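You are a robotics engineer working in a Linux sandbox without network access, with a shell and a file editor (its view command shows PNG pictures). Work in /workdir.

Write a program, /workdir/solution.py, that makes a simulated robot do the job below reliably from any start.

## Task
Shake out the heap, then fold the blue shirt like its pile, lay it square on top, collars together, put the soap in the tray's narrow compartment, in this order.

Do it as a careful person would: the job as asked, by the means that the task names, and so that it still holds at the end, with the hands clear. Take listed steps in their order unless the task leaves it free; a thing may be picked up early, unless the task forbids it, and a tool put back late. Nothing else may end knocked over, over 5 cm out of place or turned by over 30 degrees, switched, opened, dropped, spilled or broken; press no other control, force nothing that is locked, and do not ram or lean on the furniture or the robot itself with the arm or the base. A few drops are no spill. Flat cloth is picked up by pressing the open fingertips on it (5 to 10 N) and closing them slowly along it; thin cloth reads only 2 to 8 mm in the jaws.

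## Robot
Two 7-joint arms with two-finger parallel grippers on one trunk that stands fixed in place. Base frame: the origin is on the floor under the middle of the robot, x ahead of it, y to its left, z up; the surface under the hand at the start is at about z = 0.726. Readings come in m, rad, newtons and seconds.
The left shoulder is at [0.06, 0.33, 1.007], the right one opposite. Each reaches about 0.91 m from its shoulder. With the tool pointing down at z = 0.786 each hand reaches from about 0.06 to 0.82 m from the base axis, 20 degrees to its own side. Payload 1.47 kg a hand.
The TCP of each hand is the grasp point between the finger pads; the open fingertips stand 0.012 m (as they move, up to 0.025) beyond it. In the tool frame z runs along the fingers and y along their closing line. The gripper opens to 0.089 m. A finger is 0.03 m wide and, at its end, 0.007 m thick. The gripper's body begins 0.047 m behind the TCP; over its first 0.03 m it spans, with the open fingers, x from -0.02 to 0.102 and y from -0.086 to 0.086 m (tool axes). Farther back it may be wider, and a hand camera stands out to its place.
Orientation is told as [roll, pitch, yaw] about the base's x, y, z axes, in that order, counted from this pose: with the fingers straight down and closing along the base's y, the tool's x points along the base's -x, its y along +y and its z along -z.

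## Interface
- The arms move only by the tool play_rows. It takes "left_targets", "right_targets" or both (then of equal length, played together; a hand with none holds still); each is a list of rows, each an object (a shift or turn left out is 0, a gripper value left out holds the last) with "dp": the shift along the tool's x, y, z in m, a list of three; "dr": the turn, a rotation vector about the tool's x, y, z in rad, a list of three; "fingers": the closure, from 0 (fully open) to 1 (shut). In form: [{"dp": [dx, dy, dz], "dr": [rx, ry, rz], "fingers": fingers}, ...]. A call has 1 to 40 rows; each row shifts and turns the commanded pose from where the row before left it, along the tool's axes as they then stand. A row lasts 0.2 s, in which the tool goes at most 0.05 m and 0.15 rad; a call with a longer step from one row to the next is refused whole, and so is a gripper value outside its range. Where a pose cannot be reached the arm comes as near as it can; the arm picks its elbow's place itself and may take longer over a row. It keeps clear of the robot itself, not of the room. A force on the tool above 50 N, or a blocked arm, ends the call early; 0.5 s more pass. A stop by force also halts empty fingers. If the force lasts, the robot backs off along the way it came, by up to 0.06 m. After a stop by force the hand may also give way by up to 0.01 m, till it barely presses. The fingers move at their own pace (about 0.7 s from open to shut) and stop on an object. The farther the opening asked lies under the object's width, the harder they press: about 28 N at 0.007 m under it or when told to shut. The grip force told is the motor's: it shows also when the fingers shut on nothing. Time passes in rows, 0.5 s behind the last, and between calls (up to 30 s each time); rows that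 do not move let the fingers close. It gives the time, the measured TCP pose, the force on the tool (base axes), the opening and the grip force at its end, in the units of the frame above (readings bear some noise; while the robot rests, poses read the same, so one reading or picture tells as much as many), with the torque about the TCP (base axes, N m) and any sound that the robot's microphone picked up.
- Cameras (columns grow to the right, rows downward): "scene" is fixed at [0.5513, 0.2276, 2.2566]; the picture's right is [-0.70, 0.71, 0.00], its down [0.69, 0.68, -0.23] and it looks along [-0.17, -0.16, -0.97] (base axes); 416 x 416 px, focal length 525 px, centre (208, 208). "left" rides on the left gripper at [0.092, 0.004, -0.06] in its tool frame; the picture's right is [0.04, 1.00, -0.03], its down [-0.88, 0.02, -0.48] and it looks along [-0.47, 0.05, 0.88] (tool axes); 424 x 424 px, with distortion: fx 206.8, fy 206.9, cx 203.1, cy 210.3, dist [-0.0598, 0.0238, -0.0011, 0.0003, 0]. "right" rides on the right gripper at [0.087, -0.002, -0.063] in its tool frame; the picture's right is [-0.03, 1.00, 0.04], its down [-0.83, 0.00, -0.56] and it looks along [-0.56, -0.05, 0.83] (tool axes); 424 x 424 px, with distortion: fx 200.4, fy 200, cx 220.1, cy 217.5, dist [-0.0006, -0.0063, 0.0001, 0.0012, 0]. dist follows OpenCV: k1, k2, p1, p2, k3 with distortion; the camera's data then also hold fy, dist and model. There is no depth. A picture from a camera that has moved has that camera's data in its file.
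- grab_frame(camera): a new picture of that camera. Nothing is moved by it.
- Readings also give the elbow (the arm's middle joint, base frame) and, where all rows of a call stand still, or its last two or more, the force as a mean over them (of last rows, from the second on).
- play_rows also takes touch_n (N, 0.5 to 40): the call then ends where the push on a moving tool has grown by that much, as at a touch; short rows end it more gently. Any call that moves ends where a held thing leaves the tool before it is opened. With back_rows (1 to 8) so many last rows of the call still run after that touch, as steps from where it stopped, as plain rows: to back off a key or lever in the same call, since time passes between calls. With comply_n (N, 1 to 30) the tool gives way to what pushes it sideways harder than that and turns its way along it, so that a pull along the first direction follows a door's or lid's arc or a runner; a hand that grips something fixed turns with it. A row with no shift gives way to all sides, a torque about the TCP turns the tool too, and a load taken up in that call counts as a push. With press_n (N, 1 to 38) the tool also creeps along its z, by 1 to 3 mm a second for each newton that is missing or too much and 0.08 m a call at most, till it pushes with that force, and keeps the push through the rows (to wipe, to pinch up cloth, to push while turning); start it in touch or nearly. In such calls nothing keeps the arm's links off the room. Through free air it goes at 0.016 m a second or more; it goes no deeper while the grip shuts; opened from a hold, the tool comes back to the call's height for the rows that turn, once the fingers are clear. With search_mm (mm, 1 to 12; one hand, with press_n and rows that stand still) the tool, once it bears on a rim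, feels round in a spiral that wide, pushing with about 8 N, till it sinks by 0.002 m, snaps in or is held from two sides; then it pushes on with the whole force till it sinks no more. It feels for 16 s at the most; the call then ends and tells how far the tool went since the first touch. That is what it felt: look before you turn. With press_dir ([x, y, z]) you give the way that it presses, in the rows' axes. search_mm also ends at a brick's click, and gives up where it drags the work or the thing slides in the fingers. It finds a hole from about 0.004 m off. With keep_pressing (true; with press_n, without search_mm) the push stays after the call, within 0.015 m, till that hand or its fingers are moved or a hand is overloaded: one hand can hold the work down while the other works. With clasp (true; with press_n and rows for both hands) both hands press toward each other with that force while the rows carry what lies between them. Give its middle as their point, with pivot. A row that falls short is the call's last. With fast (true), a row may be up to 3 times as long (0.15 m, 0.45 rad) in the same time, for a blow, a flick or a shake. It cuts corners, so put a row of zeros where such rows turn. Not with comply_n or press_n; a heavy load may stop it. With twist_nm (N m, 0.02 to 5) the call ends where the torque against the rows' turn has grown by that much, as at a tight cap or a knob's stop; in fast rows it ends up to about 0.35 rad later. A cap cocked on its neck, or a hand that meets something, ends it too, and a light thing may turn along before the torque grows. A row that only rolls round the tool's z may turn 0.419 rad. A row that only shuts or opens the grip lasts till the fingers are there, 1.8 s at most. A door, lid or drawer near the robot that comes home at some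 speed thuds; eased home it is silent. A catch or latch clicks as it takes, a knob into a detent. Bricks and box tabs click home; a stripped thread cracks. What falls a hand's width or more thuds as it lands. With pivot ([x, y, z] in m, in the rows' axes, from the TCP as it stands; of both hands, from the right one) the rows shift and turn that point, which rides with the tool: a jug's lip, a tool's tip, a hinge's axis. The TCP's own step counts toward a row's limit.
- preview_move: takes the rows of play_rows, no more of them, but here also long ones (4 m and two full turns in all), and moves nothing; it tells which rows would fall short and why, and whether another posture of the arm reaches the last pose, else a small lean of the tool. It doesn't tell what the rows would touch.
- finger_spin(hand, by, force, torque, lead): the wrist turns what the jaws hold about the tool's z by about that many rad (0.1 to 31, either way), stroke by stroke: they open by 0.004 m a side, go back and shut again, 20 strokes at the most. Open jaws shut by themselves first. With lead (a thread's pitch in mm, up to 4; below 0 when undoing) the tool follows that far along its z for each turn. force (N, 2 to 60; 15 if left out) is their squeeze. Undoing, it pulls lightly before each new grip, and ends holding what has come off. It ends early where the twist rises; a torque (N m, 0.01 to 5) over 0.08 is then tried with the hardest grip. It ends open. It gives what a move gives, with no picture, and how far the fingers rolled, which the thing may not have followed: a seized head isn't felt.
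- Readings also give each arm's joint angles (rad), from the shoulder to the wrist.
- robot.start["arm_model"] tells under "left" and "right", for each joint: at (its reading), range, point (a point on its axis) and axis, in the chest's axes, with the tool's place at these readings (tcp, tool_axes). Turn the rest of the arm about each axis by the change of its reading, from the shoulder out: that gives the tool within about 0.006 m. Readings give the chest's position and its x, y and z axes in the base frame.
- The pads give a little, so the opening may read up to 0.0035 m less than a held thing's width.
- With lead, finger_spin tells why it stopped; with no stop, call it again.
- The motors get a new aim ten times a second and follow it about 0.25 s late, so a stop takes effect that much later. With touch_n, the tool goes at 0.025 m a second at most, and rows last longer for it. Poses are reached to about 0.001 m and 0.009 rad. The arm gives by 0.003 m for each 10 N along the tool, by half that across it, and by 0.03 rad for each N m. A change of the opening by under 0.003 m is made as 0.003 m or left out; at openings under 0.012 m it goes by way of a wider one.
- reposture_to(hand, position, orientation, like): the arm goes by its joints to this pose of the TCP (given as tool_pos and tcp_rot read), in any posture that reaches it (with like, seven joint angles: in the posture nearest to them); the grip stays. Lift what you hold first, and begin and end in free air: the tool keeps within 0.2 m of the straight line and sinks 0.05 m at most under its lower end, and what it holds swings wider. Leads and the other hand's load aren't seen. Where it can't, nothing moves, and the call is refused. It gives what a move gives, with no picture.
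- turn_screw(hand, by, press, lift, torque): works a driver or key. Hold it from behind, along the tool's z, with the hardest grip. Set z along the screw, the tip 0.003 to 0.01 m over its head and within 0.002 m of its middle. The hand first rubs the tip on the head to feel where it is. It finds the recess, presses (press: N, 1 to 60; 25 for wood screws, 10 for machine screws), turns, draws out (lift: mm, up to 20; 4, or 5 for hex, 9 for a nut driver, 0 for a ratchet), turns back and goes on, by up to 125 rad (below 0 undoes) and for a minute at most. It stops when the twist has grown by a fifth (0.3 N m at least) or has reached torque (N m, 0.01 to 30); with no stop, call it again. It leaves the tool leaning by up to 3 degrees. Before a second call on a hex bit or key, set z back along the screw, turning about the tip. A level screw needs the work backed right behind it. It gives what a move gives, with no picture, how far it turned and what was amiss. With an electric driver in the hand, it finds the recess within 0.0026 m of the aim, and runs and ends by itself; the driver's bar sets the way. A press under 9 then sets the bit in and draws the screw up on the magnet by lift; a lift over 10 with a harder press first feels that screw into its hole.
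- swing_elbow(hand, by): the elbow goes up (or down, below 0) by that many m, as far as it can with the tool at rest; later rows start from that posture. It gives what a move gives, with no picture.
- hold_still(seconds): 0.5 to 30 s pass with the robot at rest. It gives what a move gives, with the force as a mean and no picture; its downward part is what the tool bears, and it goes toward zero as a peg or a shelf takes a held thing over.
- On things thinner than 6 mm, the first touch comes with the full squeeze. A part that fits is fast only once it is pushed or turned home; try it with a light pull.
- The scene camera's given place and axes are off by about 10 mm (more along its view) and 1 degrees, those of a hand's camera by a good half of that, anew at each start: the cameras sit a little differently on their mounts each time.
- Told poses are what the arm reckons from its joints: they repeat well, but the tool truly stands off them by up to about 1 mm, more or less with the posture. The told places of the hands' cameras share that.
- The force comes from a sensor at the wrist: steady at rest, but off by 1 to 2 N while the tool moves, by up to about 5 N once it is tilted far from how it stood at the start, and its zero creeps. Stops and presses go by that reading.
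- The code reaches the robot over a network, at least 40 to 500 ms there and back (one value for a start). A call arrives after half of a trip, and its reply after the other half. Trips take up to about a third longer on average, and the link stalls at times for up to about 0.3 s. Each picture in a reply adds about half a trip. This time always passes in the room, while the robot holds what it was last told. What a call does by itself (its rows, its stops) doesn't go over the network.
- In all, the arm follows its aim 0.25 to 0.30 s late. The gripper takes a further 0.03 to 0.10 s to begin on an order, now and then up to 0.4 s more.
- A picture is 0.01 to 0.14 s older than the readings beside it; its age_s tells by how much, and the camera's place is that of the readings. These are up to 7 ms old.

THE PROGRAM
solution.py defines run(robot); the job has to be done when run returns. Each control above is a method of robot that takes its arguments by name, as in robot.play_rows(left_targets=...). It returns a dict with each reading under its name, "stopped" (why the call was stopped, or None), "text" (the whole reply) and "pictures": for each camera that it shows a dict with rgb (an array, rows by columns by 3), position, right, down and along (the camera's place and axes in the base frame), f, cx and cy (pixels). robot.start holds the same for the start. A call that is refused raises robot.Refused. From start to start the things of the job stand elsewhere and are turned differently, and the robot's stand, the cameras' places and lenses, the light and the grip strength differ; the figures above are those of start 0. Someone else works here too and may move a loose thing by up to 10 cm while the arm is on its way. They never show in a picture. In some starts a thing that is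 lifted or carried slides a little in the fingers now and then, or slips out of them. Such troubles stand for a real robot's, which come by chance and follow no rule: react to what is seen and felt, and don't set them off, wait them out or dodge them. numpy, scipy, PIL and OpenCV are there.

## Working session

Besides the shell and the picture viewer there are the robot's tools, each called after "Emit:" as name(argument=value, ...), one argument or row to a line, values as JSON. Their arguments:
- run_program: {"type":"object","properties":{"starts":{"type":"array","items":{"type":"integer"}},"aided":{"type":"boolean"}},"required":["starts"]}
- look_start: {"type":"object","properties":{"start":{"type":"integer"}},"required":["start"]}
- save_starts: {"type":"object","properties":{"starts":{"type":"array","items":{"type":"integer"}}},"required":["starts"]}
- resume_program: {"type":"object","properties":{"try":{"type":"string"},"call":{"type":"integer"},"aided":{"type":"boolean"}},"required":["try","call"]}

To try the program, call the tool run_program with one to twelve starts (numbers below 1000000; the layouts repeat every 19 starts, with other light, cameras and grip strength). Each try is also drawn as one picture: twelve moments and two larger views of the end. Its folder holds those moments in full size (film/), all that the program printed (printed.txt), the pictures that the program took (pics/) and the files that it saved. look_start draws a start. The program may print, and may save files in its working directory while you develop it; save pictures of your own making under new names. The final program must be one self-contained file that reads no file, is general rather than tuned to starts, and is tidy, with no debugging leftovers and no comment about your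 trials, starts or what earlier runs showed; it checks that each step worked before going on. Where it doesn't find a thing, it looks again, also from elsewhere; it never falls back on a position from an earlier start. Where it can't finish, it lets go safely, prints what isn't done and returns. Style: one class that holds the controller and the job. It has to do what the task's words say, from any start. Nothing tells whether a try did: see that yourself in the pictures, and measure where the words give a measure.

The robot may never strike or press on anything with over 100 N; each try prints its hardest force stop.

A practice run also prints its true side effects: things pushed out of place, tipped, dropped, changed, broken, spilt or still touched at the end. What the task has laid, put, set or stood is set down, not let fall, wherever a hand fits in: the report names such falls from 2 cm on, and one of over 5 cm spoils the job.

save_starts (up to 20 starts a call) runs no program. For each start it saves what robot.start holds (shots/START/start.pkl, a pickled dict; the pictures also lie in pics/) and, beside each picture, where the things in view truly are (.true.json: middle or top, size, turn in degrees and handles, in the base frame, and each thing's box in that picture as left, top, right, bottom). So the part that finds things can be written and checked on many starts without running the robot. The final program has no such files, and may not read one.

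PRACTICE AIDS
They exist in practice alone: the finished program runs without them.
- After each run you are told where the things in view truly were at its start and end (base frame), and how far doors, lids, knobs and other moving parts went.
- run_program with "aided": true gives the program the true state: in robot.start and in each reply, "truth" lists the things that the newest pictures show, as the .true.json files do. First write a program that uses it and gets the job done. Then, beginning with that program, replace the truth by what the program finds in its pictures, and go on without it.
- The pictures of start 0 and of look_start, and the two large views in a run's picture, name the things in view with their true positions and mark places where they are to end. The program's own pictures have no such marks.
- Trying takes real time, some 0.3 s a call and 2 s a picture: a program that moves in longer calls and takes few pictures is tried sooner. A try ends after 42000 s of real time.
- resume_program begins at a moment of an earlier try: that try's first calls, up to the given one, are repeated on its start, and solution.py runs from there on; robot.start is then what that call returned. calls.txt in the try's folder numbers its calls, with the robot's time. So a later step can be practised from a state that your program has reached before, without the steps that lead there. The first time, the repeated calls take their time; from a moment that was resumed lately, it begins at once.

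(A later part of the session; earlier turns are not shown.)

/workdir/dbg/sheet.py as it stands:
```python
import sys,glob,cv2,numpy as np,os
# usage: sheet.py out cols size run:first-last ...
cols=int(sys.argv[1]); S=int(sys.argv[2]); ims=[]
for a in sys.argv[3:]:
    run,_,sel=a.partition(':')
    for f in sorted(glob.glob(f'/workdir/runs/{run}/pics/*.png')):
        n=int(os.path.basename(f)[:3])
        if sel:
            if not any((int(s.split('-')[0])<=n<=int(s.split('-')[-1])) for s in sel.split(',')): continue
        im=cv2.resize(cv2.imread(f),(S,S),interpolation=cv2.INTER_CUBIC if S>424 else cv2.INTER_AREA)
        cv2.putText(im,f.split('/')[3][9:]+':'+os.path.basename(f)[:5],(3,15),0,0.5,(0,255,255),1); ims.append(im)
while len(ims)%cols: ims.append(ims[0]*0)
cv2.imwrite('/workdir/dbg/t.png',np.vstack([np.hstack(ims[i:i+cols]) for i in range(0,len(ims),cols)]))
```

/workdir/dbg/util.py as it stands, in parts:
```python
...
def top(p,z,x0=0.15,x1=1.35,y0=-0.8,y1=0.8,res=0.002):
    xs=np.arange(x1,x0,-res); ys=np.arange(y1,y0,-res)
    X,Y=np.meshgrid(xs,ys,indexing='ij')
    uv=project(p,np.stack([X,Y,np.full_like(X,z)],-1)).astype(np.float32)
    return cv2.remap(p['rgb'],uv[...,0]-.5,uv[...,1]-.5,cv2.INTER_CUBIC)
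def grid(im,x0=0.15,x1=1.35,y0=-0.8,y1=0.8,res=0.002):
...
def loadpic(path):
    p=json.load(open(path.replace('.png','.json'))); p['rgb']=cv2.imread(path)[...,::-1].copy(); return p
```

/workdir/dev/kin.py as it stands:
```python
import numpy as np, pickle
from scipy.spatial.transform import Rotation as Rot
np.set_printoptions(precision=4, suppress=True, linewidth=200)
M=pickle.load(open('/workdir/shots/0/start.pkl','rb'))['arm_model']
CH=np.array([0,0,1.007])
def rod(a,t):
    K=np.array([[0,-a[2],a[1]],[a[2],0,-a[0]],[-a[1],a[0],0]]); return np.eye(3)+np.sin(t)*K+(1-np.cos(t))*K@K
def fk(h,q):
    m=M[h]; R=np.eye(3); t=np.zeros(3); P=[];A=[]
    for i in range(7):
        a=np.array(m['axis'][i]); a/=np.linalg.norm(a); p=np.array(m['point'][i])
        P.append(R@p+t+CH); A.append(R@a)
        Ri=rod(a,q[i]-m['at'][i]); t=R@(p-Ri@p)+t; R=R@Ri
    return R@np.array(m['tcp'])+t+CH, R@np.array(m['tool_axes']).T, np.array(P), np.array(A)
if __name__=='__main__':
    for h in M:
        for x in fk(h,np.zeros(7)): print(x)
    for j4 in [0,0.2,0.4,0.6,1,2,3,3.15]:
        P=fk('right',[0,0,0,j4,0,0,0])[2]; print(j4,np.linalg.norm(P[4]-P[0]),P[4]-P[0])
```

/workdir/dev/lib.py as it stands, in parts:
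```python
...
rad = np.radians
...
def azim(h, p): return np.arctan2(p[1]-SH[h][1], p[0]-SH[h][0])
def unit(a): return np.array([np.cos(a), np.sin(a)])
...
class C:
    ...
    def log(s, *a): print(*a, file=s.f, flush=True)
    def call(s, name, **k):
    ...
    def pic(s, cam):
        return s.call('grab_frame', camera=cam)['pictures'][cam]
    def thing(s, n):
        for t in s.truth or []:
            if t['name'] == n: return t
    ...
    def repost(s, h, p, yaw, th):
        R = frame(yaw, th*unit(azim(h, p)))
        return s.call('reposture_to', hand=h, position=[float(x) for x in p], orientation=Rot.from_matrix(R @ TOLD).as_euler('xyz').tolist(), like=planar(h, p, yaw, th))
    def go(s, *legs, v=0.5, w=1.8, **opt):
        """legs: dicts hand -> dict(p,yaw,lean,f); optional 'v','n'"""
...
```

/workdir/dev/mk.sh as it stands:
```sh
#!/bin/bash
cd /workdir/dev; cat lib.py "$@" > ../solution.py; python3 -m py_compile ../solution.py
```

View /workdir/dbg/t.png

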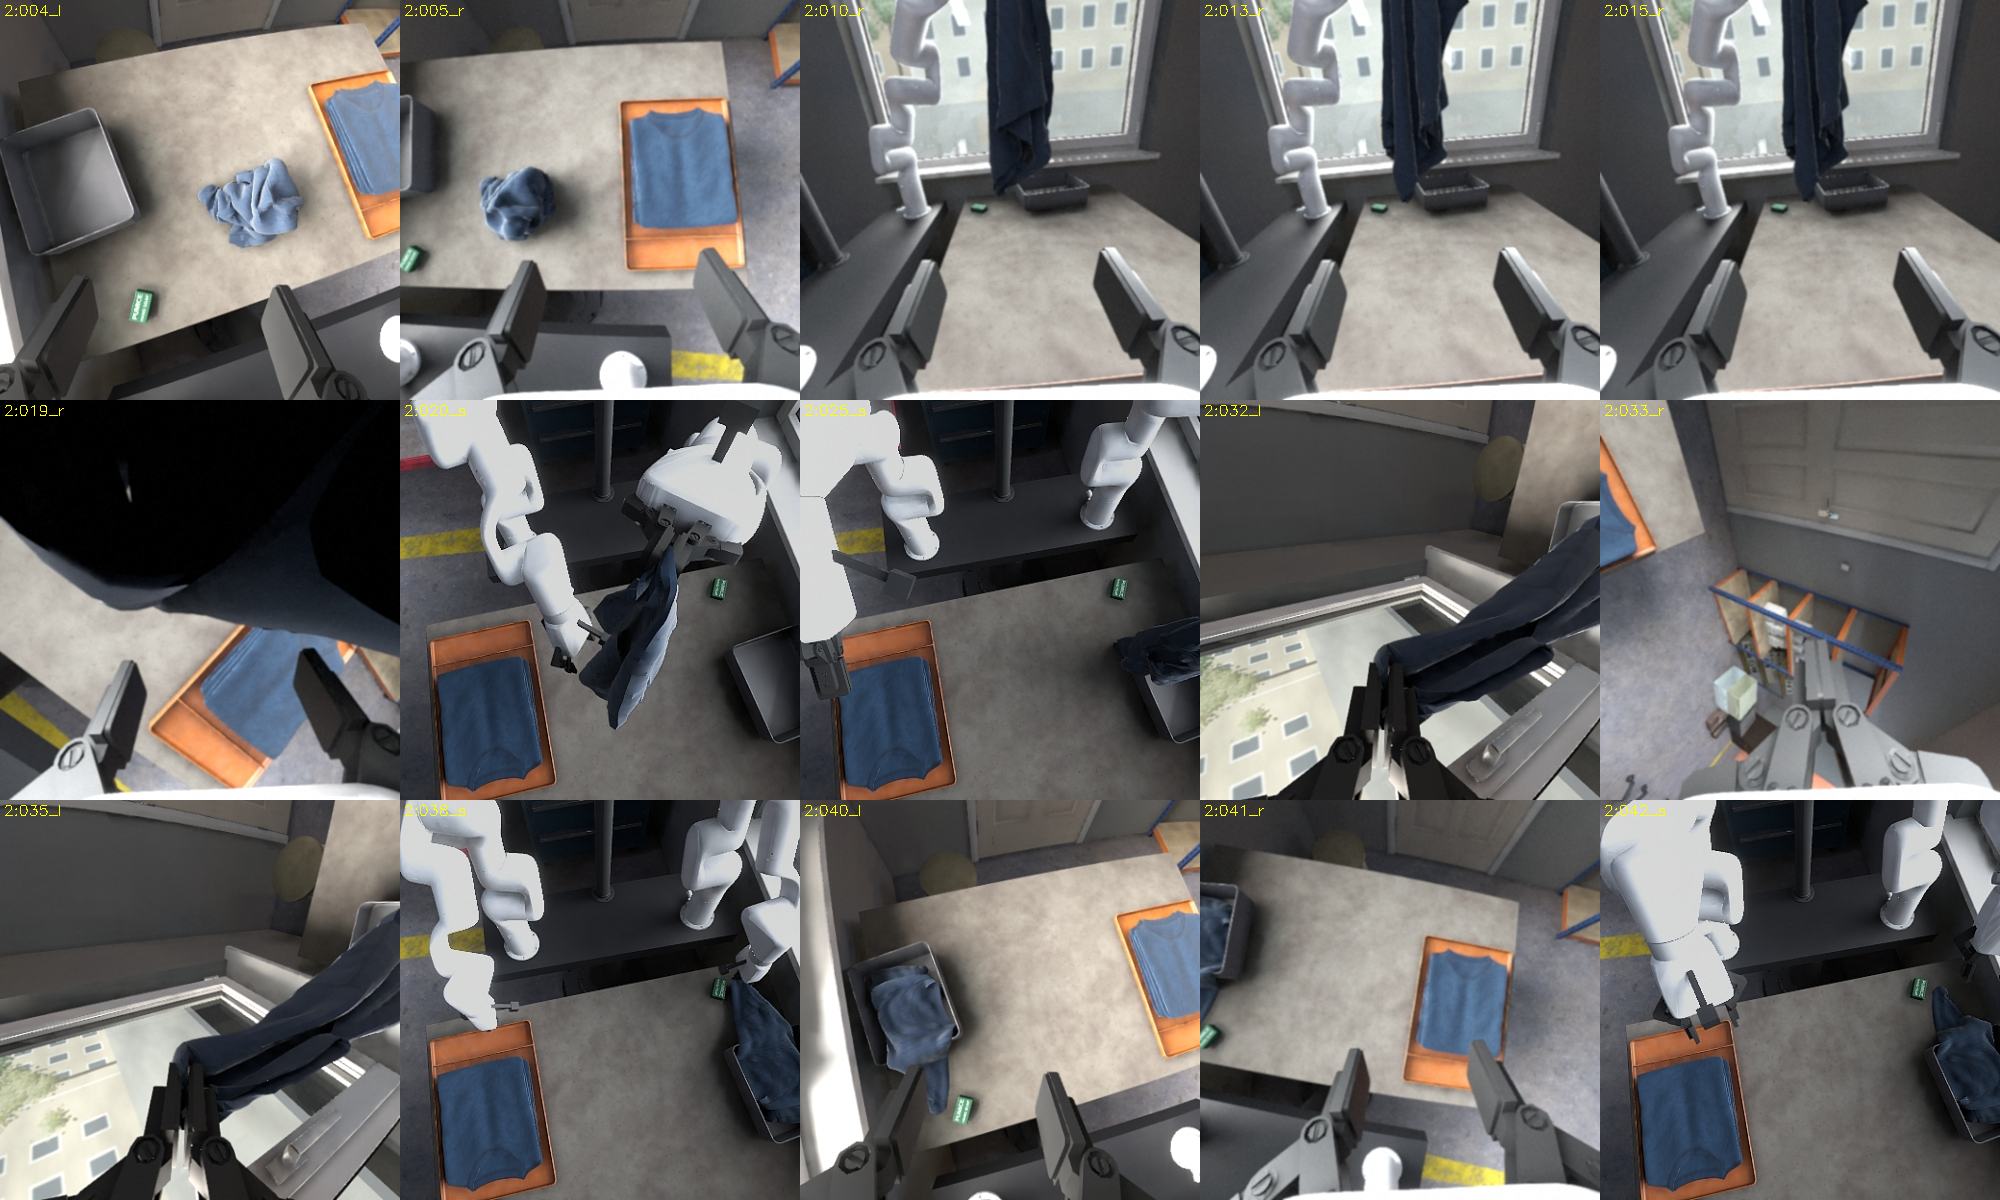

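```bash
cd /workdir; tail -n +5 runs/004_start15/log.txt | cut -c1-290 | sed 's/out of reach, approached as far as the arm can//'; python3 dbg/sheet.py 4 480 004_start15:13-99
```

```text
[5] play real 5 t=11.8  l:[0.3   0.403 1.149] w=0.0889 F=[0.2, -0.3, 0.0] r:[ 0.482 -0.161  0.754] w=0.0528 F=[0.2, -0.1, 0.1]
[6] play real 34 t=15.4  r:[ 0.483 -0.161  0.753] w=0.0034 F=[-0.6, 0.0, 6.1]
[7] play real 40 t=19.4 stopped in row 11 (left hand): the arm was blocked (forearm on something outside); the commanded pose is now the measured one l:[0.431 0.374 1.07 ] w=0.0889 F=[0.6, -3.7, 0.7] r:[ 0.475 -0.044  1.555] w=0.003 F=[-0.4, 0.5, -1.7]
[8] pic left ([[0.429, 0.011, 0.769], [0.548, -0.06, 1.006], [0.488, -0.047, 1.578], [0.58, -0.092, 0.874]], [0.437, -0.051, 1.214], 0.07)
[9] play real 57 t=26.9  r:[ 0.468 -0.017  1.719] w=0.003 F=[-0.6, 0.4, -1.2]
[10] pic left ([[0.426, 0.059, 0.95], [0.529, -0.041, 1.185], [0.472, -0.027, 1.745], [0.547, -0.073, 1.052]], [0.421, -0.003, 1.394], 0.07)
[11] play real 15 t=29.2  r:[ 0.467 -0.018  1.719] w=0.003 F=[-0.6, 0.1, -1.5]
[12] pic left ([[0.44, 0.066, 0.948], [0.524, -0.053, 1.183], [0.464, -0.018, 1.746], [0.529, -0.089, 1.053]], [0.425, 0.004, 1.397], 0.07)
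[13] play real 52 t=35.8  l:[0.4   0.344 1.15 ] w=0.0889 F=[2.2, 0.7, 1.3] r:[ 0.346 -0.314  0.98 ] w=0.003 F=[-0.3, 0.5, -0.4]
[14] play real 21 t=38.2  l:[0.498 0.135 1.051] w=0.0889 F=[1.7, 0.1, 0.4]
[15] pic left ([[0.472, 0.026, 0.726], [0.584, -0.017, 0.751], [0.364, -0.298, 0.967], [0.64, 0.007, 0.725]], [0.443, -0.175, 0.726], 0.23)
[16] pic scene ([[0.472, 0.026, 0.726], [0.584, -0.017, 0.751], [0.364, -0.298, 0.967], [0.64, 0.007, 0.725]], [0.443, -0.175, 0.726], 0.23)
[17] play real 31 t=42.6  l:[ 0.629 -0.002  0.754] w=0.0528 F=[-0.1, 0.0, 0.3]
[18] play real 43 t=45.9  l:[ 0.631 -0.003  0.753] w=0.0072 F=[0.5, 0.1, 6.0]
[19] play real 35 t=48.7  l:[0.604 0.281 1.497] w=0.0068 F=[3.3, -2.1, 1.3] r:[ 0.602 -0.315  1.5  ] w=0.003 F=[0.4, 2.3, -0.8]
[20] pic scene ([[0.644, 0.254, 1.018], [0.582, -0.183, 1.002], [0.611, -0.291, 1.493], [0.62, 0.293, 1.487]], [0.678, 0.0, 1.349], 0.15)
[21] play real 15 t=50.6  l:[0.601 0.31  1.498] w=0.0065 F=[3.0, -7.6, 0.7] r:[ 0.6   -0.34   1.499] w=0.003 F=[-0.4, 9.2, -0.5]
[22] pic left ([[0.622, 0.251, 1.034], [0.614, -0.183, 1.025], [0.609, -0.318, 1.492], [0.616, 0.321, 1.49]], [0.667, 0.0, 1.372], 0.14)
[23] pic right ([[0.625, 0.25, 1.034], [0.612, -0.182, 1.025], [0.609, -0.318, 1.492], [0.616, 0.321, 1.49]], [0.662, -0.001, 1.37], 0.14)
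[24] play real 39 t=55.5  l:[0.6   0.316 1.502] w=0.0061 F=[2.7, -5.8, 1.6] r:[ 0.6  -0.35  1.5 ] w=0.003 F=[-0.4, 6.2, -0.3]
[25] pic left ([[0.619, 0.25, 1.045], [0.627, -0.192, 1.021], [0.61, -0.327, 1.493], [0.616, 0.328, 1.493]], [0.65, -0.006, 1.373], 0.13)
[26] play real 41 t=60.0  l:[0.299 0.313 0.8  ] w=0.0053 F=[0.1, -4.5, -0.3] r:[ 0.299 -0.348  0.801] w=0.0027 F=[0.2, 4.4, -0.1]
[27] pic scene ([[0.699, 0.129, 0.737], [0.724, -0.217, 0.736], [0.299, -0.325, 0.788], [0.3, 0.325, 0.78]], [0.409, -0.007, 0.73], 0.61)
[28] play real 22 t=65.0  l:[0.501 0.232 1.297] w=0.0616 F=[1.6, 0.3, 0.6] r:[ 0.503 -0.266  1.297] w=0.0623 F=[-0.1, -0.2, -0.2]
[29] pic left ([[0.686, 0.131, 0.733], [0.725, -0.218, 0.735], [0.268, -0.336, 0.749], [0.297, 0.243, 0.739]], [0.417, -0.037, 0.73], 0.64)
[30] pic right ([[0.686, 0.131, 0.733], [0.725, -0.218, 0.735], [0.268, -0.336, 0.749], [0.297, 0.243, 0.739]], [0.417, -0.037, 0.73], 0.64)
[31] pic scene ([[0.686, 0.131, 0.733], [0.725, -0.218, 0.735], [0.268, -0.336, 0.749], [0.297, 0.243, 0.739]], [0.417, -0.037, 0.73], 0.64)
```

View /workdir/dbg/t.png

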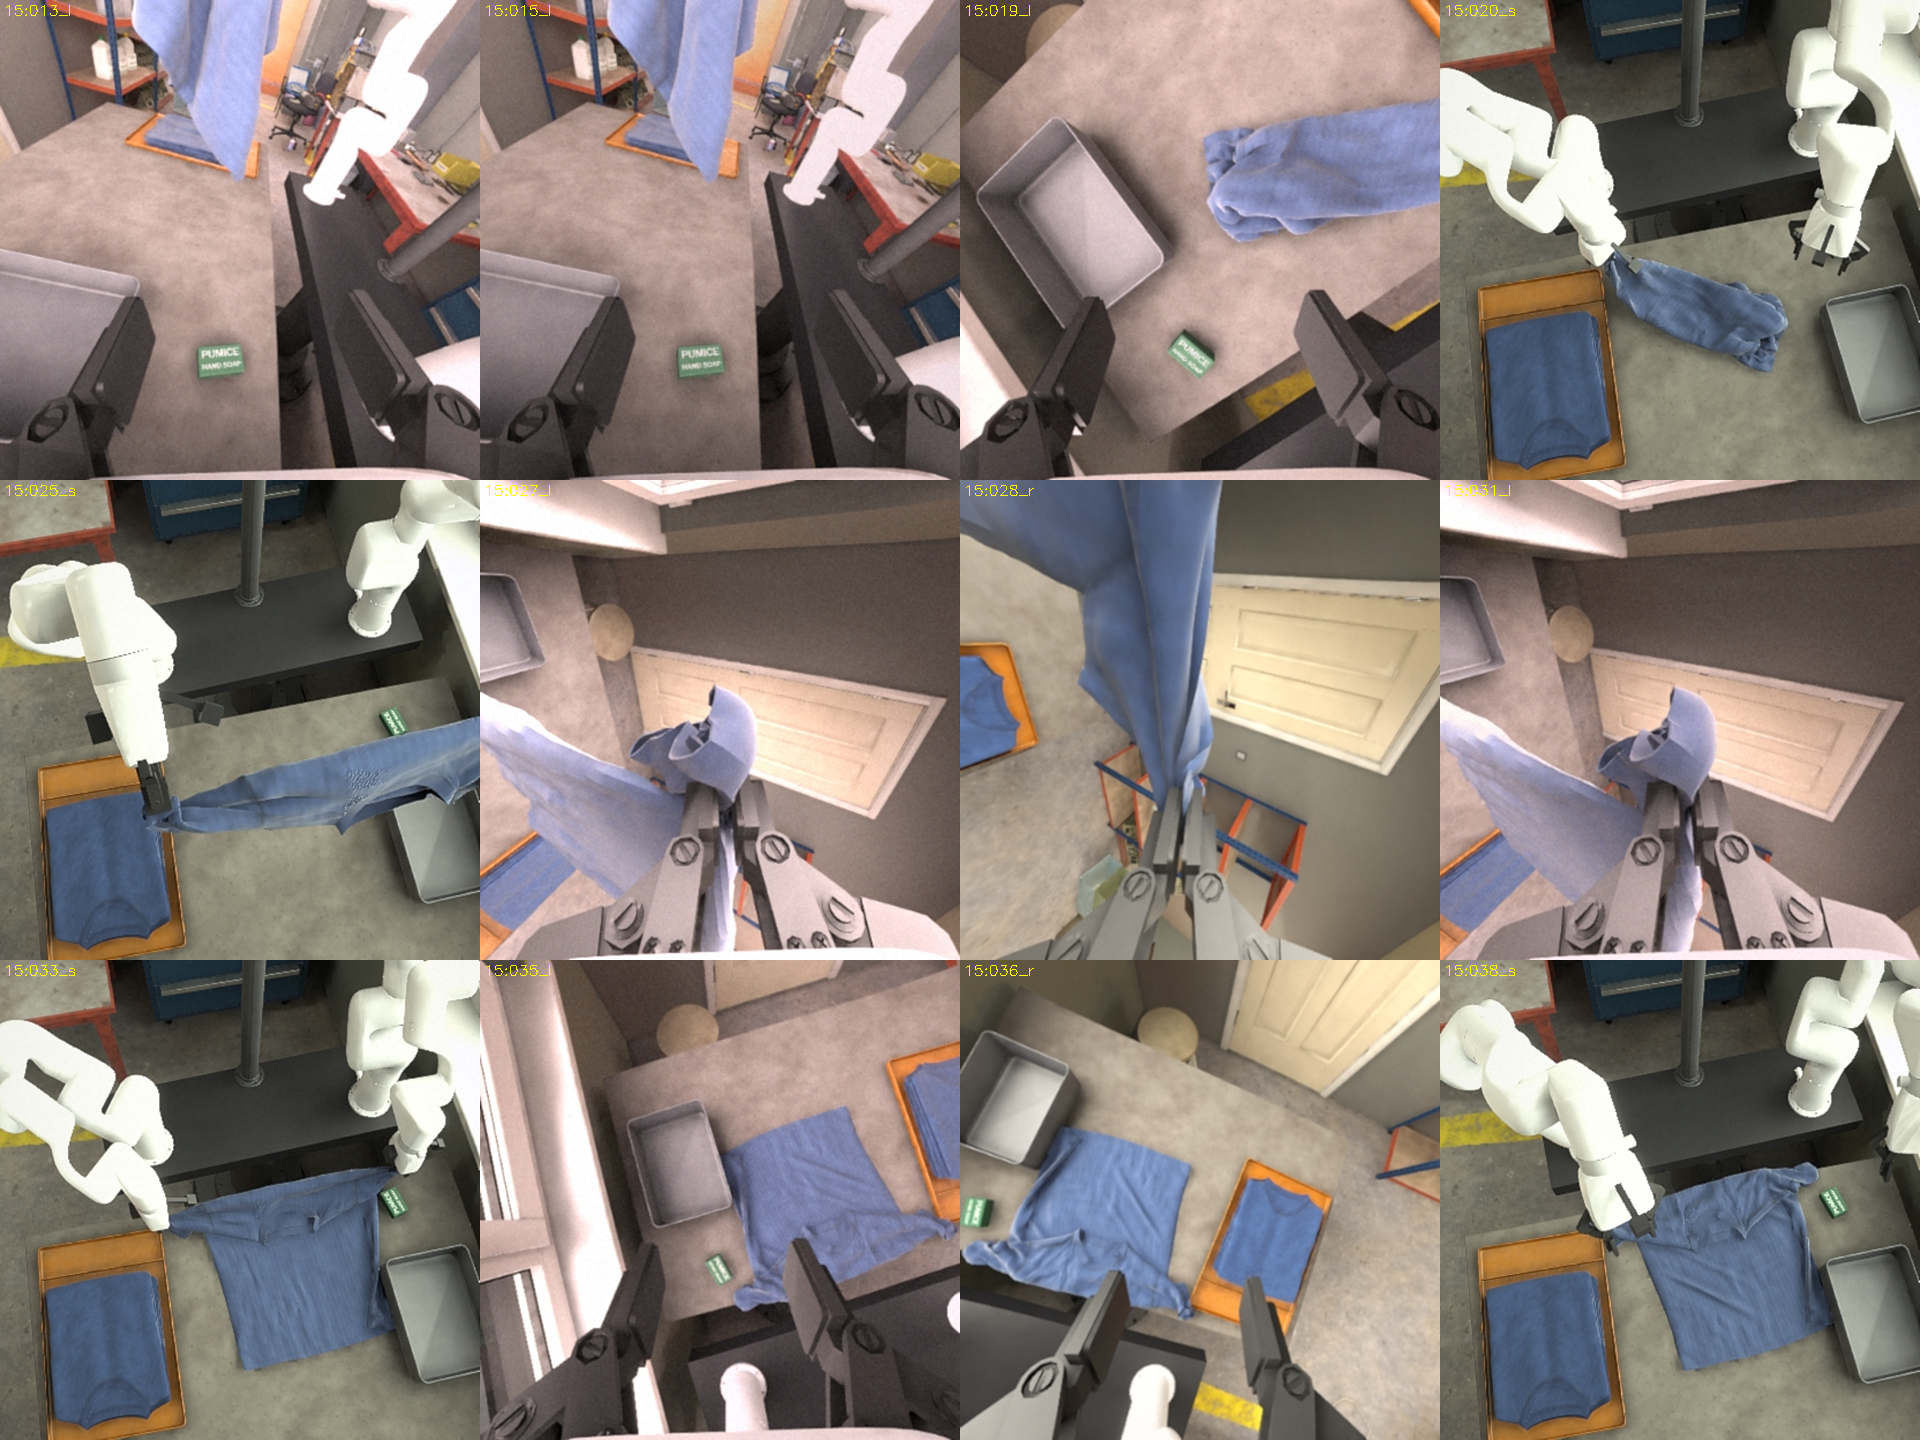

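```bash
cd /workdir/dbg; python3 -c "
from util import *
k=dict(x0=0.15,x1=0.85,y0=-0.45,y1=0.45,res=0.001)
ims=[grid(top(loadpic('../runs/004_start15/pics/'+n),0.727,**k),**k) for n in ['033_scene.png','036_right.png']]
cv2.imwrite('t.png',np.hstack(ims)[...,::-1])
np.set_printoptions(precision=2, suppress=True, linewidth=200)
t=0
for i,(n,a,r) in enumerate(pickle.load(open('../runs/004_start15/hist.pkl','rb'))):
    if 't' in r: print(i+1,len(a.get('left_targets',a.get('right_targets',[]))),'%.1f'%(r['t']-t),np.array(r['left_joint angles']),np.array(r['right_joint angles'])); t=r['t']
"; sed -n '7,24p' ../runs/004_start12/log.txt | cut -c1-220
```

```text
1 0 3.8 [ 0.31 -0.64  0.01  2.19  0.01  0.99 -0.01] [ 1.6  -0.66 -0.88  1.99 -0.49  1.6  -2.32]
2 0 3.8 [ 0.31 -0.64  0.01  2.19  0.01  0.98 -0.01] [ 0.08 -0.71 -0.    2.23 -0.    1.01  0.  ]
5 9 4.2 [ 0.2  -0.75 -0.27  2.11 -0.18  1.77 -0.36] [-0.12  0.39  0.48  2.29 -0.35  0.53  2.32]
6 5 3.6 [ 0.2  -0.75 -0.27  2.11 -0.18  1.77 -0.36] [-0.11  0.39  0.47  2.29 -0.36  0.52  2.32]
7 11 4.0 [ 1.12 -0.66 -1.55  2.08  0.56  1.57 -1.71] [ 0.45 -0.35  0.17  1.7   0.56  0.05 -0.02]
9 8 7.5 [ 1.12 -0.67 -1.55  2.08  0.55  1.57 -1.7 ] [ 0.55  0.13  0.    0.96 -0.44 -0.19  0.97]
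11 3 2.3 [ 1.12 -0.67 -1.55  2.08  0.55  1.57 -1.7 ] [ 0.47  0.14  0.06  0.92 -0.62 -0.18  0.69]
13 12 6.6 [-0.02 -1.   -0.01  2.56 -0.02  0.88 -0.72] [-1.93  1.1   2.33  2.52 -0.7   1.55  0.12]
14 3 2.4 [ 0.13 -0.37  0.27  2.35  0.18  0.63 -0.41] [-1.93  1.09  2.33  2.52 -0.7   1.55  0.12]
17 6 4.4 [ 0.35  0.93  0.27  1.31 -0.27  0.94  1.29] [-1.93  1.09  2.33  2.52 -0.7   1.55  0.12]
18 5 3.3 [ 0.35  0.93  0.26  1.31 -0.27  0.93  1.29] [-1.93  1.09  2.33  2.52 -0.7   1.55  0.12]
19 9 2.8 [ 0.07  0.    0.03  0.98 -0.    1.12  1.66] [-1.07  0.48  2.02  0.91 -1.06  1.38 -1.19]
21 1 1.9 [ 0.04 -0.03 -0.    1.02  0.01  1.09  1.6 ] [-1.17  0.5   2.07  0.96 -1.07  1.36 -1.23]
24 7 4.9 [ 0.01 -0.02  0.01  1.    0.02  1.11  1.59] [-1.19  0.49  2.05  0.95 -1.05  1.35 -1.24]
26 13 4.5 [ 0.04 -0.48  0.04  3.05  0.05  0.57  1.62] [-2.17  1.19  1.84  2.94 -1.23  1.25 -0.8 ]
28 7 5.0 [ 0.55 -0.41 -0.22  1.72 -0.16  1.22  0.02] [-1.93  0.58  2.53  1.7  -0.58  1.36  0.24]
[7] play real 37 t=22.7  l:[0.529 0.46  1.048] w=0.0887 F=[-1.0, 0.3, 0.9] r:[0.533 0.068 1.669] w=0.0053 F=[-1.1, -0.2, -0.6] right hand out of reach, approached as far as the arm can: row 12 (row 12: the arm is stretch
[8] pic left ([[0.539, 0.136, 0.899], [0.578, 0.027, 1.126], [0.535, 0.064, 1.696], [0.614, 0.021, 1.004]], [0.486, 0.049, 1.344], 0.06)
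[9] play real 24 t=25.8  r:[0.53  0.079 1.667] w=0.0053 F=[-0.1, 0.2, -1.1] right hand out of reach, approached as far as the arm can: row 3 (row 3: the arm is stretched; short by 0.053 m and 0.035 rad)
[10] pic left ([[0.527, 0.14, 0.899], [0.606, 0.059, 1.126], [0.529, 0.073, 1.694], [0.627, 0.058, 1.004]], [0.493, 0.048, 1.342], 0.06)
[11] play real 13 t=27.5  r:[0.53  0.079 1.667] w=0.0053 F=[-0.3, 0.2, -1.2]
[12] pic left ([[0.543, 0.14, 0.898], [0.6, 0.041, 1.126], [0.526, 0.077, 1.694], [0.617, 0.034, 1.005]], [0.486, 0.057, 1.344], 0.06)
[13] play real 17 t=29.8  l:[0.508 0.457 1.065] w=0.0887 F=[-0.3, 0.4, 0.9] r:[0.535 0.085 1.657] w=0.0053 F=[-0.5, 0.5, -1.2] right hand out of reach, approached as far as the arm can: row 1 (row 1: the arm is stretched
[14] play real 15 t=31.6  l:[0.559 0.229 1.05 ] w=0.0887 F=[0.1, 0.2, 0.4]
[15] pic left ([[0.553, 0.141, 0.889], [0.612, 0.049, 1.118], [0.531, 0.083, 1.686], [0.624, 0.039, 0.997]], [0.491, 0.066, 1.335], 0.06)
[16] pic scene ([[0.547, 0.145, 0.89], [0.61, 0.051, 1.117], [0.532, 0.083, 1.686], [0.623, 0.044, 0.996]], [0.492, 0.064, 1.335], 0.06)
[17] play real 22 t=34.6  l:[0.614 0.054 0.76 ] w=0.0527 F=[0.0, -0.1, 0.0]
[18] play real 18 t=36.9  l:[0.614 0.054 0.753] w=0.0 F=[-1.1, -1.0, 3.7]
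[19] play real 36 t=40.4  l:[0.601 0.376 1.498] w=0.0 F=[-0.3, 0.0, 0.4] r:[ 0.6   -0.219  1.501] w=0.0056 F=[-0.5, -0.1, -1.3]
[20] pic scene ([[0.579, -0.272, 0.752], [0.669, -0.19, 0.954], [0.606, -0.193, 1.499], [0.54, -0.124, 0.814]], [0.669, -0.234, 1.137], 0.08)
[21] play real 15 t=42.4  l:[0.598 0.41  1.501] w=0.0 F=[-0.2, -0.2, 0.6] r:[ 0.601 -0.251  1.5  ] w=0.0056 F=[-0.4, 0.0, -1.4]
[22] play real 9 t=43.4  l:[0.6   0.439 1.5  ] w=0.0 F=[-0.4, 0.0, 0.5] r:[ 0.6   -0.281  1.5  ] w=0.0056 F=[-0.6, 0.2, -1.2]
[23] play real 16 t=45.2  l:[0.601 0.46  1.5  ] w=0.0 F=[-0.3, -0.1, 0.5] r:[ 0.6   -0.301  1.499] w=0.0056 F=[-0.4, 0.4, -1.3]
[24] play real 10 t=46.4  l:[0.599 0.478 1.5  ] w=0.0 F=[-0.4, -0.1, 0.5] r:[ 0.6   -0.322  1.5  ] w=0.0056 F=[-0.4, 0.3, -1.6]
```

View /workdir/dbg/t.png

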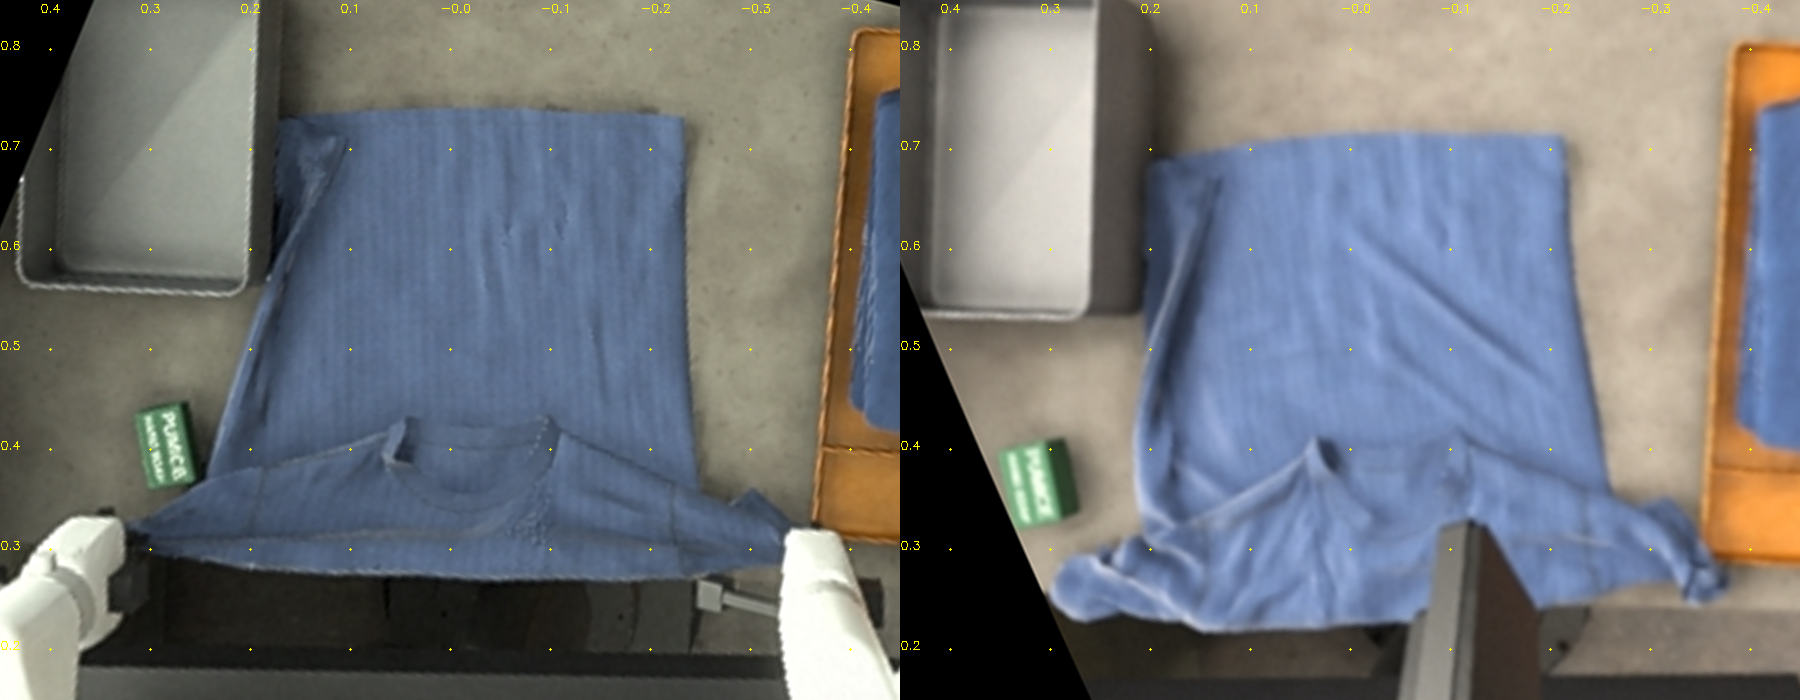

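```bash
cd /workdir/dev; cat > fitik.py <<'E'
from kin import *
import glob,sys
np.set_printoptions(precision=2)
def jac(h,q):
    p,R,P,A=fk(h,q); return p,R,np.vstack([np.cross(A,p-P).T,A.T])
def ik(h,q,pt,Rt,lam=0.02,W=np.ones(7),it=12):
    q=q.copy(); rg=np.array(M[h]['range'])
    for i in range(it):
        p,R,J=jac(h,q); e=np.r_[pt-p,0.3*Rot.from_matrix(Rt@R.T).as_rotvec()]; J[3:]*=0.3
        if np.linalg.norm(e)<2e-4: break
        q=np.clip(q+W*(J.T@np.linalg.solve((J*W)@J.T+lam**2*np.eye(6),e)),rg[:,0],rg[:,1])
    return q
if __name__=='__main__':
  for f in sorted(glob.glob('../runs/004*/hist.pkl'))[1:]:
    prev=None
    for i,(n,a,r) in enumerate(pickle.load(open(f,'rb'))):
        if 't' not in r: continue
        if n=='play_rows' and 'press_n' not in a and not r['stopped'] and 'reach' not in r['text']:
            D=[]
            for h in M:
                if h+'_targets' not in a: continue
                q=np.array(prev[h+'_joint angles']); p,R,_,_=fk(h,q); d=[]
                for row in a[h+'_targets']:
                    q0=q
                    for u in (.25,.5,.75,1):
                        q=ik(h,q,p+R@row['dp']*u,R@Rot.from_rotvec(np.array(row['dr'])*u).as_matrix())
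                    p=p+R@row['dp']; R=R@Rot.from_rotvec(row['dr']).as_matrix(); d.append(abs(q-q0).max())
                D.append(d)
                if len(d)>2: print(i+1,h[0],q-r[h+'_joint angles'],'elb',fk(h,q)[2][3]-r[h+'_elbow'])
            d=np.max(D,0)
            if len(d)>2: print('    T %.1f rows %.1f'%(r['t']-prev['t'],.2*len(d)),[round(float(np.maximum(.2,d/s).sum()),1) for s in (1,1.5,2,3)])
        prev=r
E
python3 fitik.py
```

```text
5 l [ 0.01 -0.   -0.   -0.   -0.01 -0.    0.  ] elb [ 0.  0. -0.]
5 r [-0.01 -0.    0.01 -0.   -0.01  0.    0.01] elb [-0. -0.  0.]
    T 4.2 rows 1.8 [2.7, 2.0, 1.8, 1.8]
9 r [ 0.2  -0.   -0.11  0.03  0.48 -0.   -0.52] elb [-0.01  0.01  0.  ]
    T 7.5 rows 1.6 [3.0, 2.3, 2.0, 1.7]
11 r [-0.    0.    0.   -0.   -0.02  0.    0.02] elb [0. 0. 0.]
    T 2.3 rows 0.6 [0.6, 0.6, 0.6, 0.6]
13 l [-0.02 -0.    0.01 -0.    0.02  0.   -0.02] elb [-0. -0.  0.]
13 r [-0.02 -0.03  0.   -0.01  0.01 -0.02 -0.03] elb [-0.    0.01  0.01]
    T 6.6 rows 2.4 [5.3, 3.8, 3.2, 2.8]
14 l [-0.01 -0.    0.01  0.    0.01 -0.01 -0.01] elb [-0. -0. -0.]
    T 2.4 rows 0.6 [0.7, 0.6, 0.6, 0.6]
17 l [ 0.   -0.   -0.01  0.    0.01 -0.   -0.  ] elb [-0. -0.  0.]
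    T 4.4 rows 1.2 [2.2, 1.6, 1.3, 1.2]
19 l [-0.03 -0.02  0.02  0.02  0.   -0.02  0.  ] elb [-0.  0.  0.]
19 r [-0.03  0.01  0.04  0.03 -0.02 -0.01  0.01] elb [-0.   -0.01 -0.  ]
    T 2.8 rows 1.8 [2.1, 1.8, 1.8, 1.8]
24 l [ 0.03 -0.01 -0.02  0.01  0.   -0.01  0.  ] elb [-0. -0.  0.]
24 r [-0.03 -0.02 -0.03  0.    0.06 -0.03 -0.01] elb [-0.  0.  0.]
    T 4.9 rows 1.4 [3.7, 2.7, 2.2, 1.6]
26 l [ 0.01 -0.01 -0.01  0.   -0.02  0.01  0.  ] elb [-0.  0. -0.]
26 r [-0.01 -0.05  0.02  0.    0.03 -0.04 -0.02] elb [0.   0.01 0.01]
    T 4.5 rows 2.6 [4.4, 3.0, 2.7, 2.6]
28 l [ 0.02 -0.01 -0.02 -0.   -0.01  0.    0.01] elb [-0.  0. -0.]
28 r [-0.01  0.01  0.01  0.    0.   -0.   -0.  ] elb [-0. -0. -0.]
    T 5.0 rows 1.4 [1.8, 1.4, 1.4, 1.4]
5 l [ 0.   -0.   -0.01 -0.    0.01 -0.01 -0.01] elb [-0. -0.  0.]
5 r [ 0.01  0.   -0.   -0.   -0.    0.   -0.  ] elb [ 0. -0.  0.]
    T 3.2 rows 1.6 [2.1, 1.6, 1.6, 1.6]
11 l [ 0.   -0.01 -0.01  0.02  0.01 -0.01  0.  ] elb [-0.  0.  0.]
    T 2.3 rows 0.6 [0.6, 0.6, 0.6, 0.6]
14 r [-0.01  0.    0.01 -0.    0.01  0.   -0.  ] elb [0. 0. 0.]
    T 2.4 rows 0.6 [0.7, 0.6, 0.6, 0.6]
17 r [-0.   -0.    0.    0.01 -0.   -0.01  0.  ] elb [-0. -0.  0.]
    T 2.6 rows 1.0 [1.3, 1.0, 1.0, 1.0]
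19 l [ 0.02 -0.   -0.02  0.01  0.   -0.    0.  ] elb [-0. -0. -0.]
19 r [-0.    0.    0.   -0.02  0.    0.01  0.  ] elb [ 0.  0. -0.]
    T 4.1 rows 1.8 [2.4, 2.0, 1.9, 1.8]
28 l [-0.02 -0.01  0.02  0.01  0.   -0.01 -0.  ] elb [-0. -0. -0.]
28 r [-0.03 -0.    0.03  0.   -0.01 -0.    0.01] elb [-0.  0. -0.]
    T 4.1 rows 1.4 [3.7, 2.7, 2.2, 1.6]
30 l [ 0.02 -0.   -0.02 -0.   -0.01  0.02  0.01] elb [-0.  0. -0.]
30 r [ 0.01  0.   -0.02 -0.   -0.01  0.01  0.01] elb [ 0. -0.  0.]
    T 4.1 rows 2.8 [4.3, 3.2, 2.9, 2.8]
32 l [-0.04 -0.03  0.02  0.02  0.03 -0.01 -0.02] elb [-0.01 -0.01 -0.  ]
32 r [ 0.   -0.02 -0.01  0.02  0.01 -0.01 -0.01] elb [-0.01  0.   -0.  ]
    T 3.1 rows 1.4 [1.8, 1.4, 1.4, 1.4]
```

```bash
cd /workdir/dev; cat > e4.py <<'E'
def run(robot):
    c = C(robot)
    zt = c.thing('soap')['foot_top_z'][0]
    h='right'; p=[0.5,-0.5,1.0]
    c.repost(h, p, azim(h, p), rad(30))
    def rep():
        c.pic('right'); c.log([(t['name'][:6],t['centre'],t['yaw']) for t in c.truth if 'folded' in t['name'] or 'van' in t['name']])
    rep()
    t=c.thing('orange van tray'); a=rad(t['yaw']+90); u=unit(a); ce=np.array(t['centre'][:2])
    q=ce-u*(t['size'][1]/2-.002)
    c.go({h:dict(p=[*q,zt+.1],yaw=a,f=.6)},{h:dict(p=[*q,zt+.032]),'v':.15})
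    c.go({h:dict(f=1)})
    rep()
    for d in ([-.1,0],[0,.1],[0,-.1],[.1,0]):
        q=q+d
        r=c.go({h:dict(p=[*q,zt+.032],yaw=a)},v=.1); c.log(r['right_torque'])
        rep()
    c.go({h:dict(f=.6)})
    c.go({h:dict(p=[*q,zt+.15])},{h:dict(p=[*ce,zt+.15],f=1)},{h:dict(p=[*ce,zt+.085])})
    c.go({h:dict(p=[*ce,zt+.04])},touch_n=3)
    c.go({h:dict(f=1),'n':6},press_n=10)
    c.go({h:dict(p=[*ce,zt+.25],lean=rad(30))})
    rep()
    c.repost(h,[*ce,zt+.26], a, rad(30))
    c.call('swing_elbow',hand='right',by=0.1)
E
./mk.sh e4.py
```

```text
(no output)
```

Emit:
run_program(
  starts=[1],
  aided=true,
)

```text
start 1: the program ran to its end; ended at 34 s after 21 calls; force stops 1, the hardest at 72 N; side effects: none; picture: runs/005_start1/film.png
truly, at the start (base frame, m): blue shirt middle [0.522, -0.132, 0.781], its own corners (two of the hem, then the upper outer ends) [[0.615, -0.123, 0.741], [0.512, -0.15, 0.739], [0.601, -0.006, 0.749], [0.591, -0.19, 0.738]], the middle of its top edge [0.413, -0.102, 0.742], 12% lying open; soap middle [0.41, 0.254, 0.751], turned -136.0 degrees; tray's narrow compartment top [0.395, -0.578, 0.741], turned -88.0 degrees; folded blue shirt middle [0.625, -0.573, 0.771], turned -87.0 degrees; orange van tray middle [0.589, -0.57, 0.746], turned -88.0 degrees; folded blue shirt middle [0.641, -0.566, 0.75], turned -89.0 degrees
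truly, at the end (base frame, m): blue shirt middle [0.522, -0.132, 0.781], its own corners (two of the hem, then the upper outer ends) [[0.615, -0.123, 0.741], [0.512, -0.15, 0.739], [0.601, -0.006, 0.749], [0.591, -0.19, 0.738]], the middle of its top edge [0.413, -0.102, 0.742], 12% lying open; soap middle [0.41, 0.254, 0.751], turned -136.0 degrees; folded blue shirt middle [0.639, -0.573, 0.771], turned -87.0 degrees; folded blue shirt middle [0.654, -0.566, 0.75], turned -89.0 degrees; orange van tray middle [0.603, -0.57, 0.746], turned -88.0 degrees
```

```bash
cd /workdir; cat runs/005_start1/log.txt | grep -v pic | cut -c1-250; python3 dbg/sheet.py 4 400 005_start1:1-99
```

```text
[1] repo real 2 t=3.9  r:[ 0.5 -0.5  1. ] w=0.0888 F=[0.0, -0.3, -0.2]
[('folded', [0.625, -0.573, 0.771], -87.0), ('orange', [0.589, -0.57, 0.746], -88.0), ('folded', [0.641, -0.566, 0.75], -89.0)]
[3] play real 1 t=6.7  r:[ 0.355 -0.579  0.778] w=0.0377 F=[-7.7, 3.9, 23.5]
[4] play real 2 t=8.4 stopped in row 1 (right hand): the force on the tool passed its limit at 72 N (the readings are from after the stop); the commanded pose is now the measured one r:[ 0.356 -0.578  0.778] w=0.0 F=[-1.5, 1.5, 4.0]
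[('orange', [0.589, -0.57, 0.746], -88.0), ('folded', [0.625, -0.573, 0.771], -87.0), ('folded', [0.641, -0.566, 0.75], -89.0)]
[6] play real 2 t=10.4 stopped in row 3 (right hand): the held thing left the tool; the commanded pose is now the measured one r:[ 0.318 -0.578  0.775] w=0.0 F=[-0.3, -0.3, -0.4]
[0.04, -0.03, -0.01]
[('orange', [0.589, -0.57, 0.746], -88.0), ('folded', [0.625, -0.573, 0.771], -87.0), ('folded', [0.641, -0.566, 0.75], -89.0)]
[8] play real 2 t=13.1  r:[ 0.255 -0.479  0.769] w=0.0 F=[-0.1, 0.0, -0.1]
[-0.01, 0.0, 0.0]
[('orange', [0.589, -0.57, 0.746], -88.0), ('folded', [0.625, -0.573, 0.771], -87.0), ('folded', [0.641, -0.566, 0.75], -89.0)]
[10] play real 2 t=15.7  r:[ 0.255 -0.579  0.768] w=0.0 F=[-0.1, -0.1, -0.1]
[0.01, -0.01, -0.01]
[('orange', [0.589, -0.57, 0.746], -88.0), ('folded', [0.625, -0.573, 0.771], -87.0), ('folded', [0.641, -0.566, 0.75], -89.0)]
[12] play real 2 t=18.3  r:[ 0.352 -0.577  0.768] w=0.0 F=[-9.0, -0.1, 3.8]
[0.01, 0.05, 0.0]
[('orange', [0.603, -0.57, 0.746], -88.0), ('folded', [0.639, -0.573, 0.771], -87.0), ('folded', [0.654, -0.566, 0.75], -89.0)]
[14] play real 3 t=21.1  r:[ 0.352 -0.577  0.768] w=0.036 F=[-0.7, -0.5, 0.1]
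[15] play real 3 t=24.2  r:[ 0.593 -0.57   0.826] w=0.0 F=[-0.4, 0.0, -0.2]
[16] play real 2 t=26.5 stopped in row 2 (right hand): the force on the tool changed by as much as was asked; the commanded pose now lies on the row's line, as far along as the tool got r:[ 0.591 -0.57   0.803] w=0.0 F=[-0.4, 0.0, -0.3]
[17] play real 4 t=28.6  r:[ 0.592 -0.57   0.8  ] w=0.0 F=[-2.8, 1.3, 9.6]
[18] play real 2 t=30.0  r:[ 0.586 -0.57   0.981] w=0.0 F=[-0.1, 0.0, -0.9]
[('folded', [0.639, -0.573, 0.771], -87.0), ('folded', [0.654, -0.566, 0.75], -89.0), ('orange', [0.603, -0.57, 0.746], -88.0)]
[20] repo real 2 t=32.7  r:[ 0.589 -0.57   0.997] w=0.0 F=[0.0, 0.1, -0.2]
[21] swin real 1 t=34.0  r:[ 0.589 -0.57   0.997] w=0.0 F=[-0.1, 0.0, -0.1] right hand out of reach, approached as far as the arm can: row 1
```

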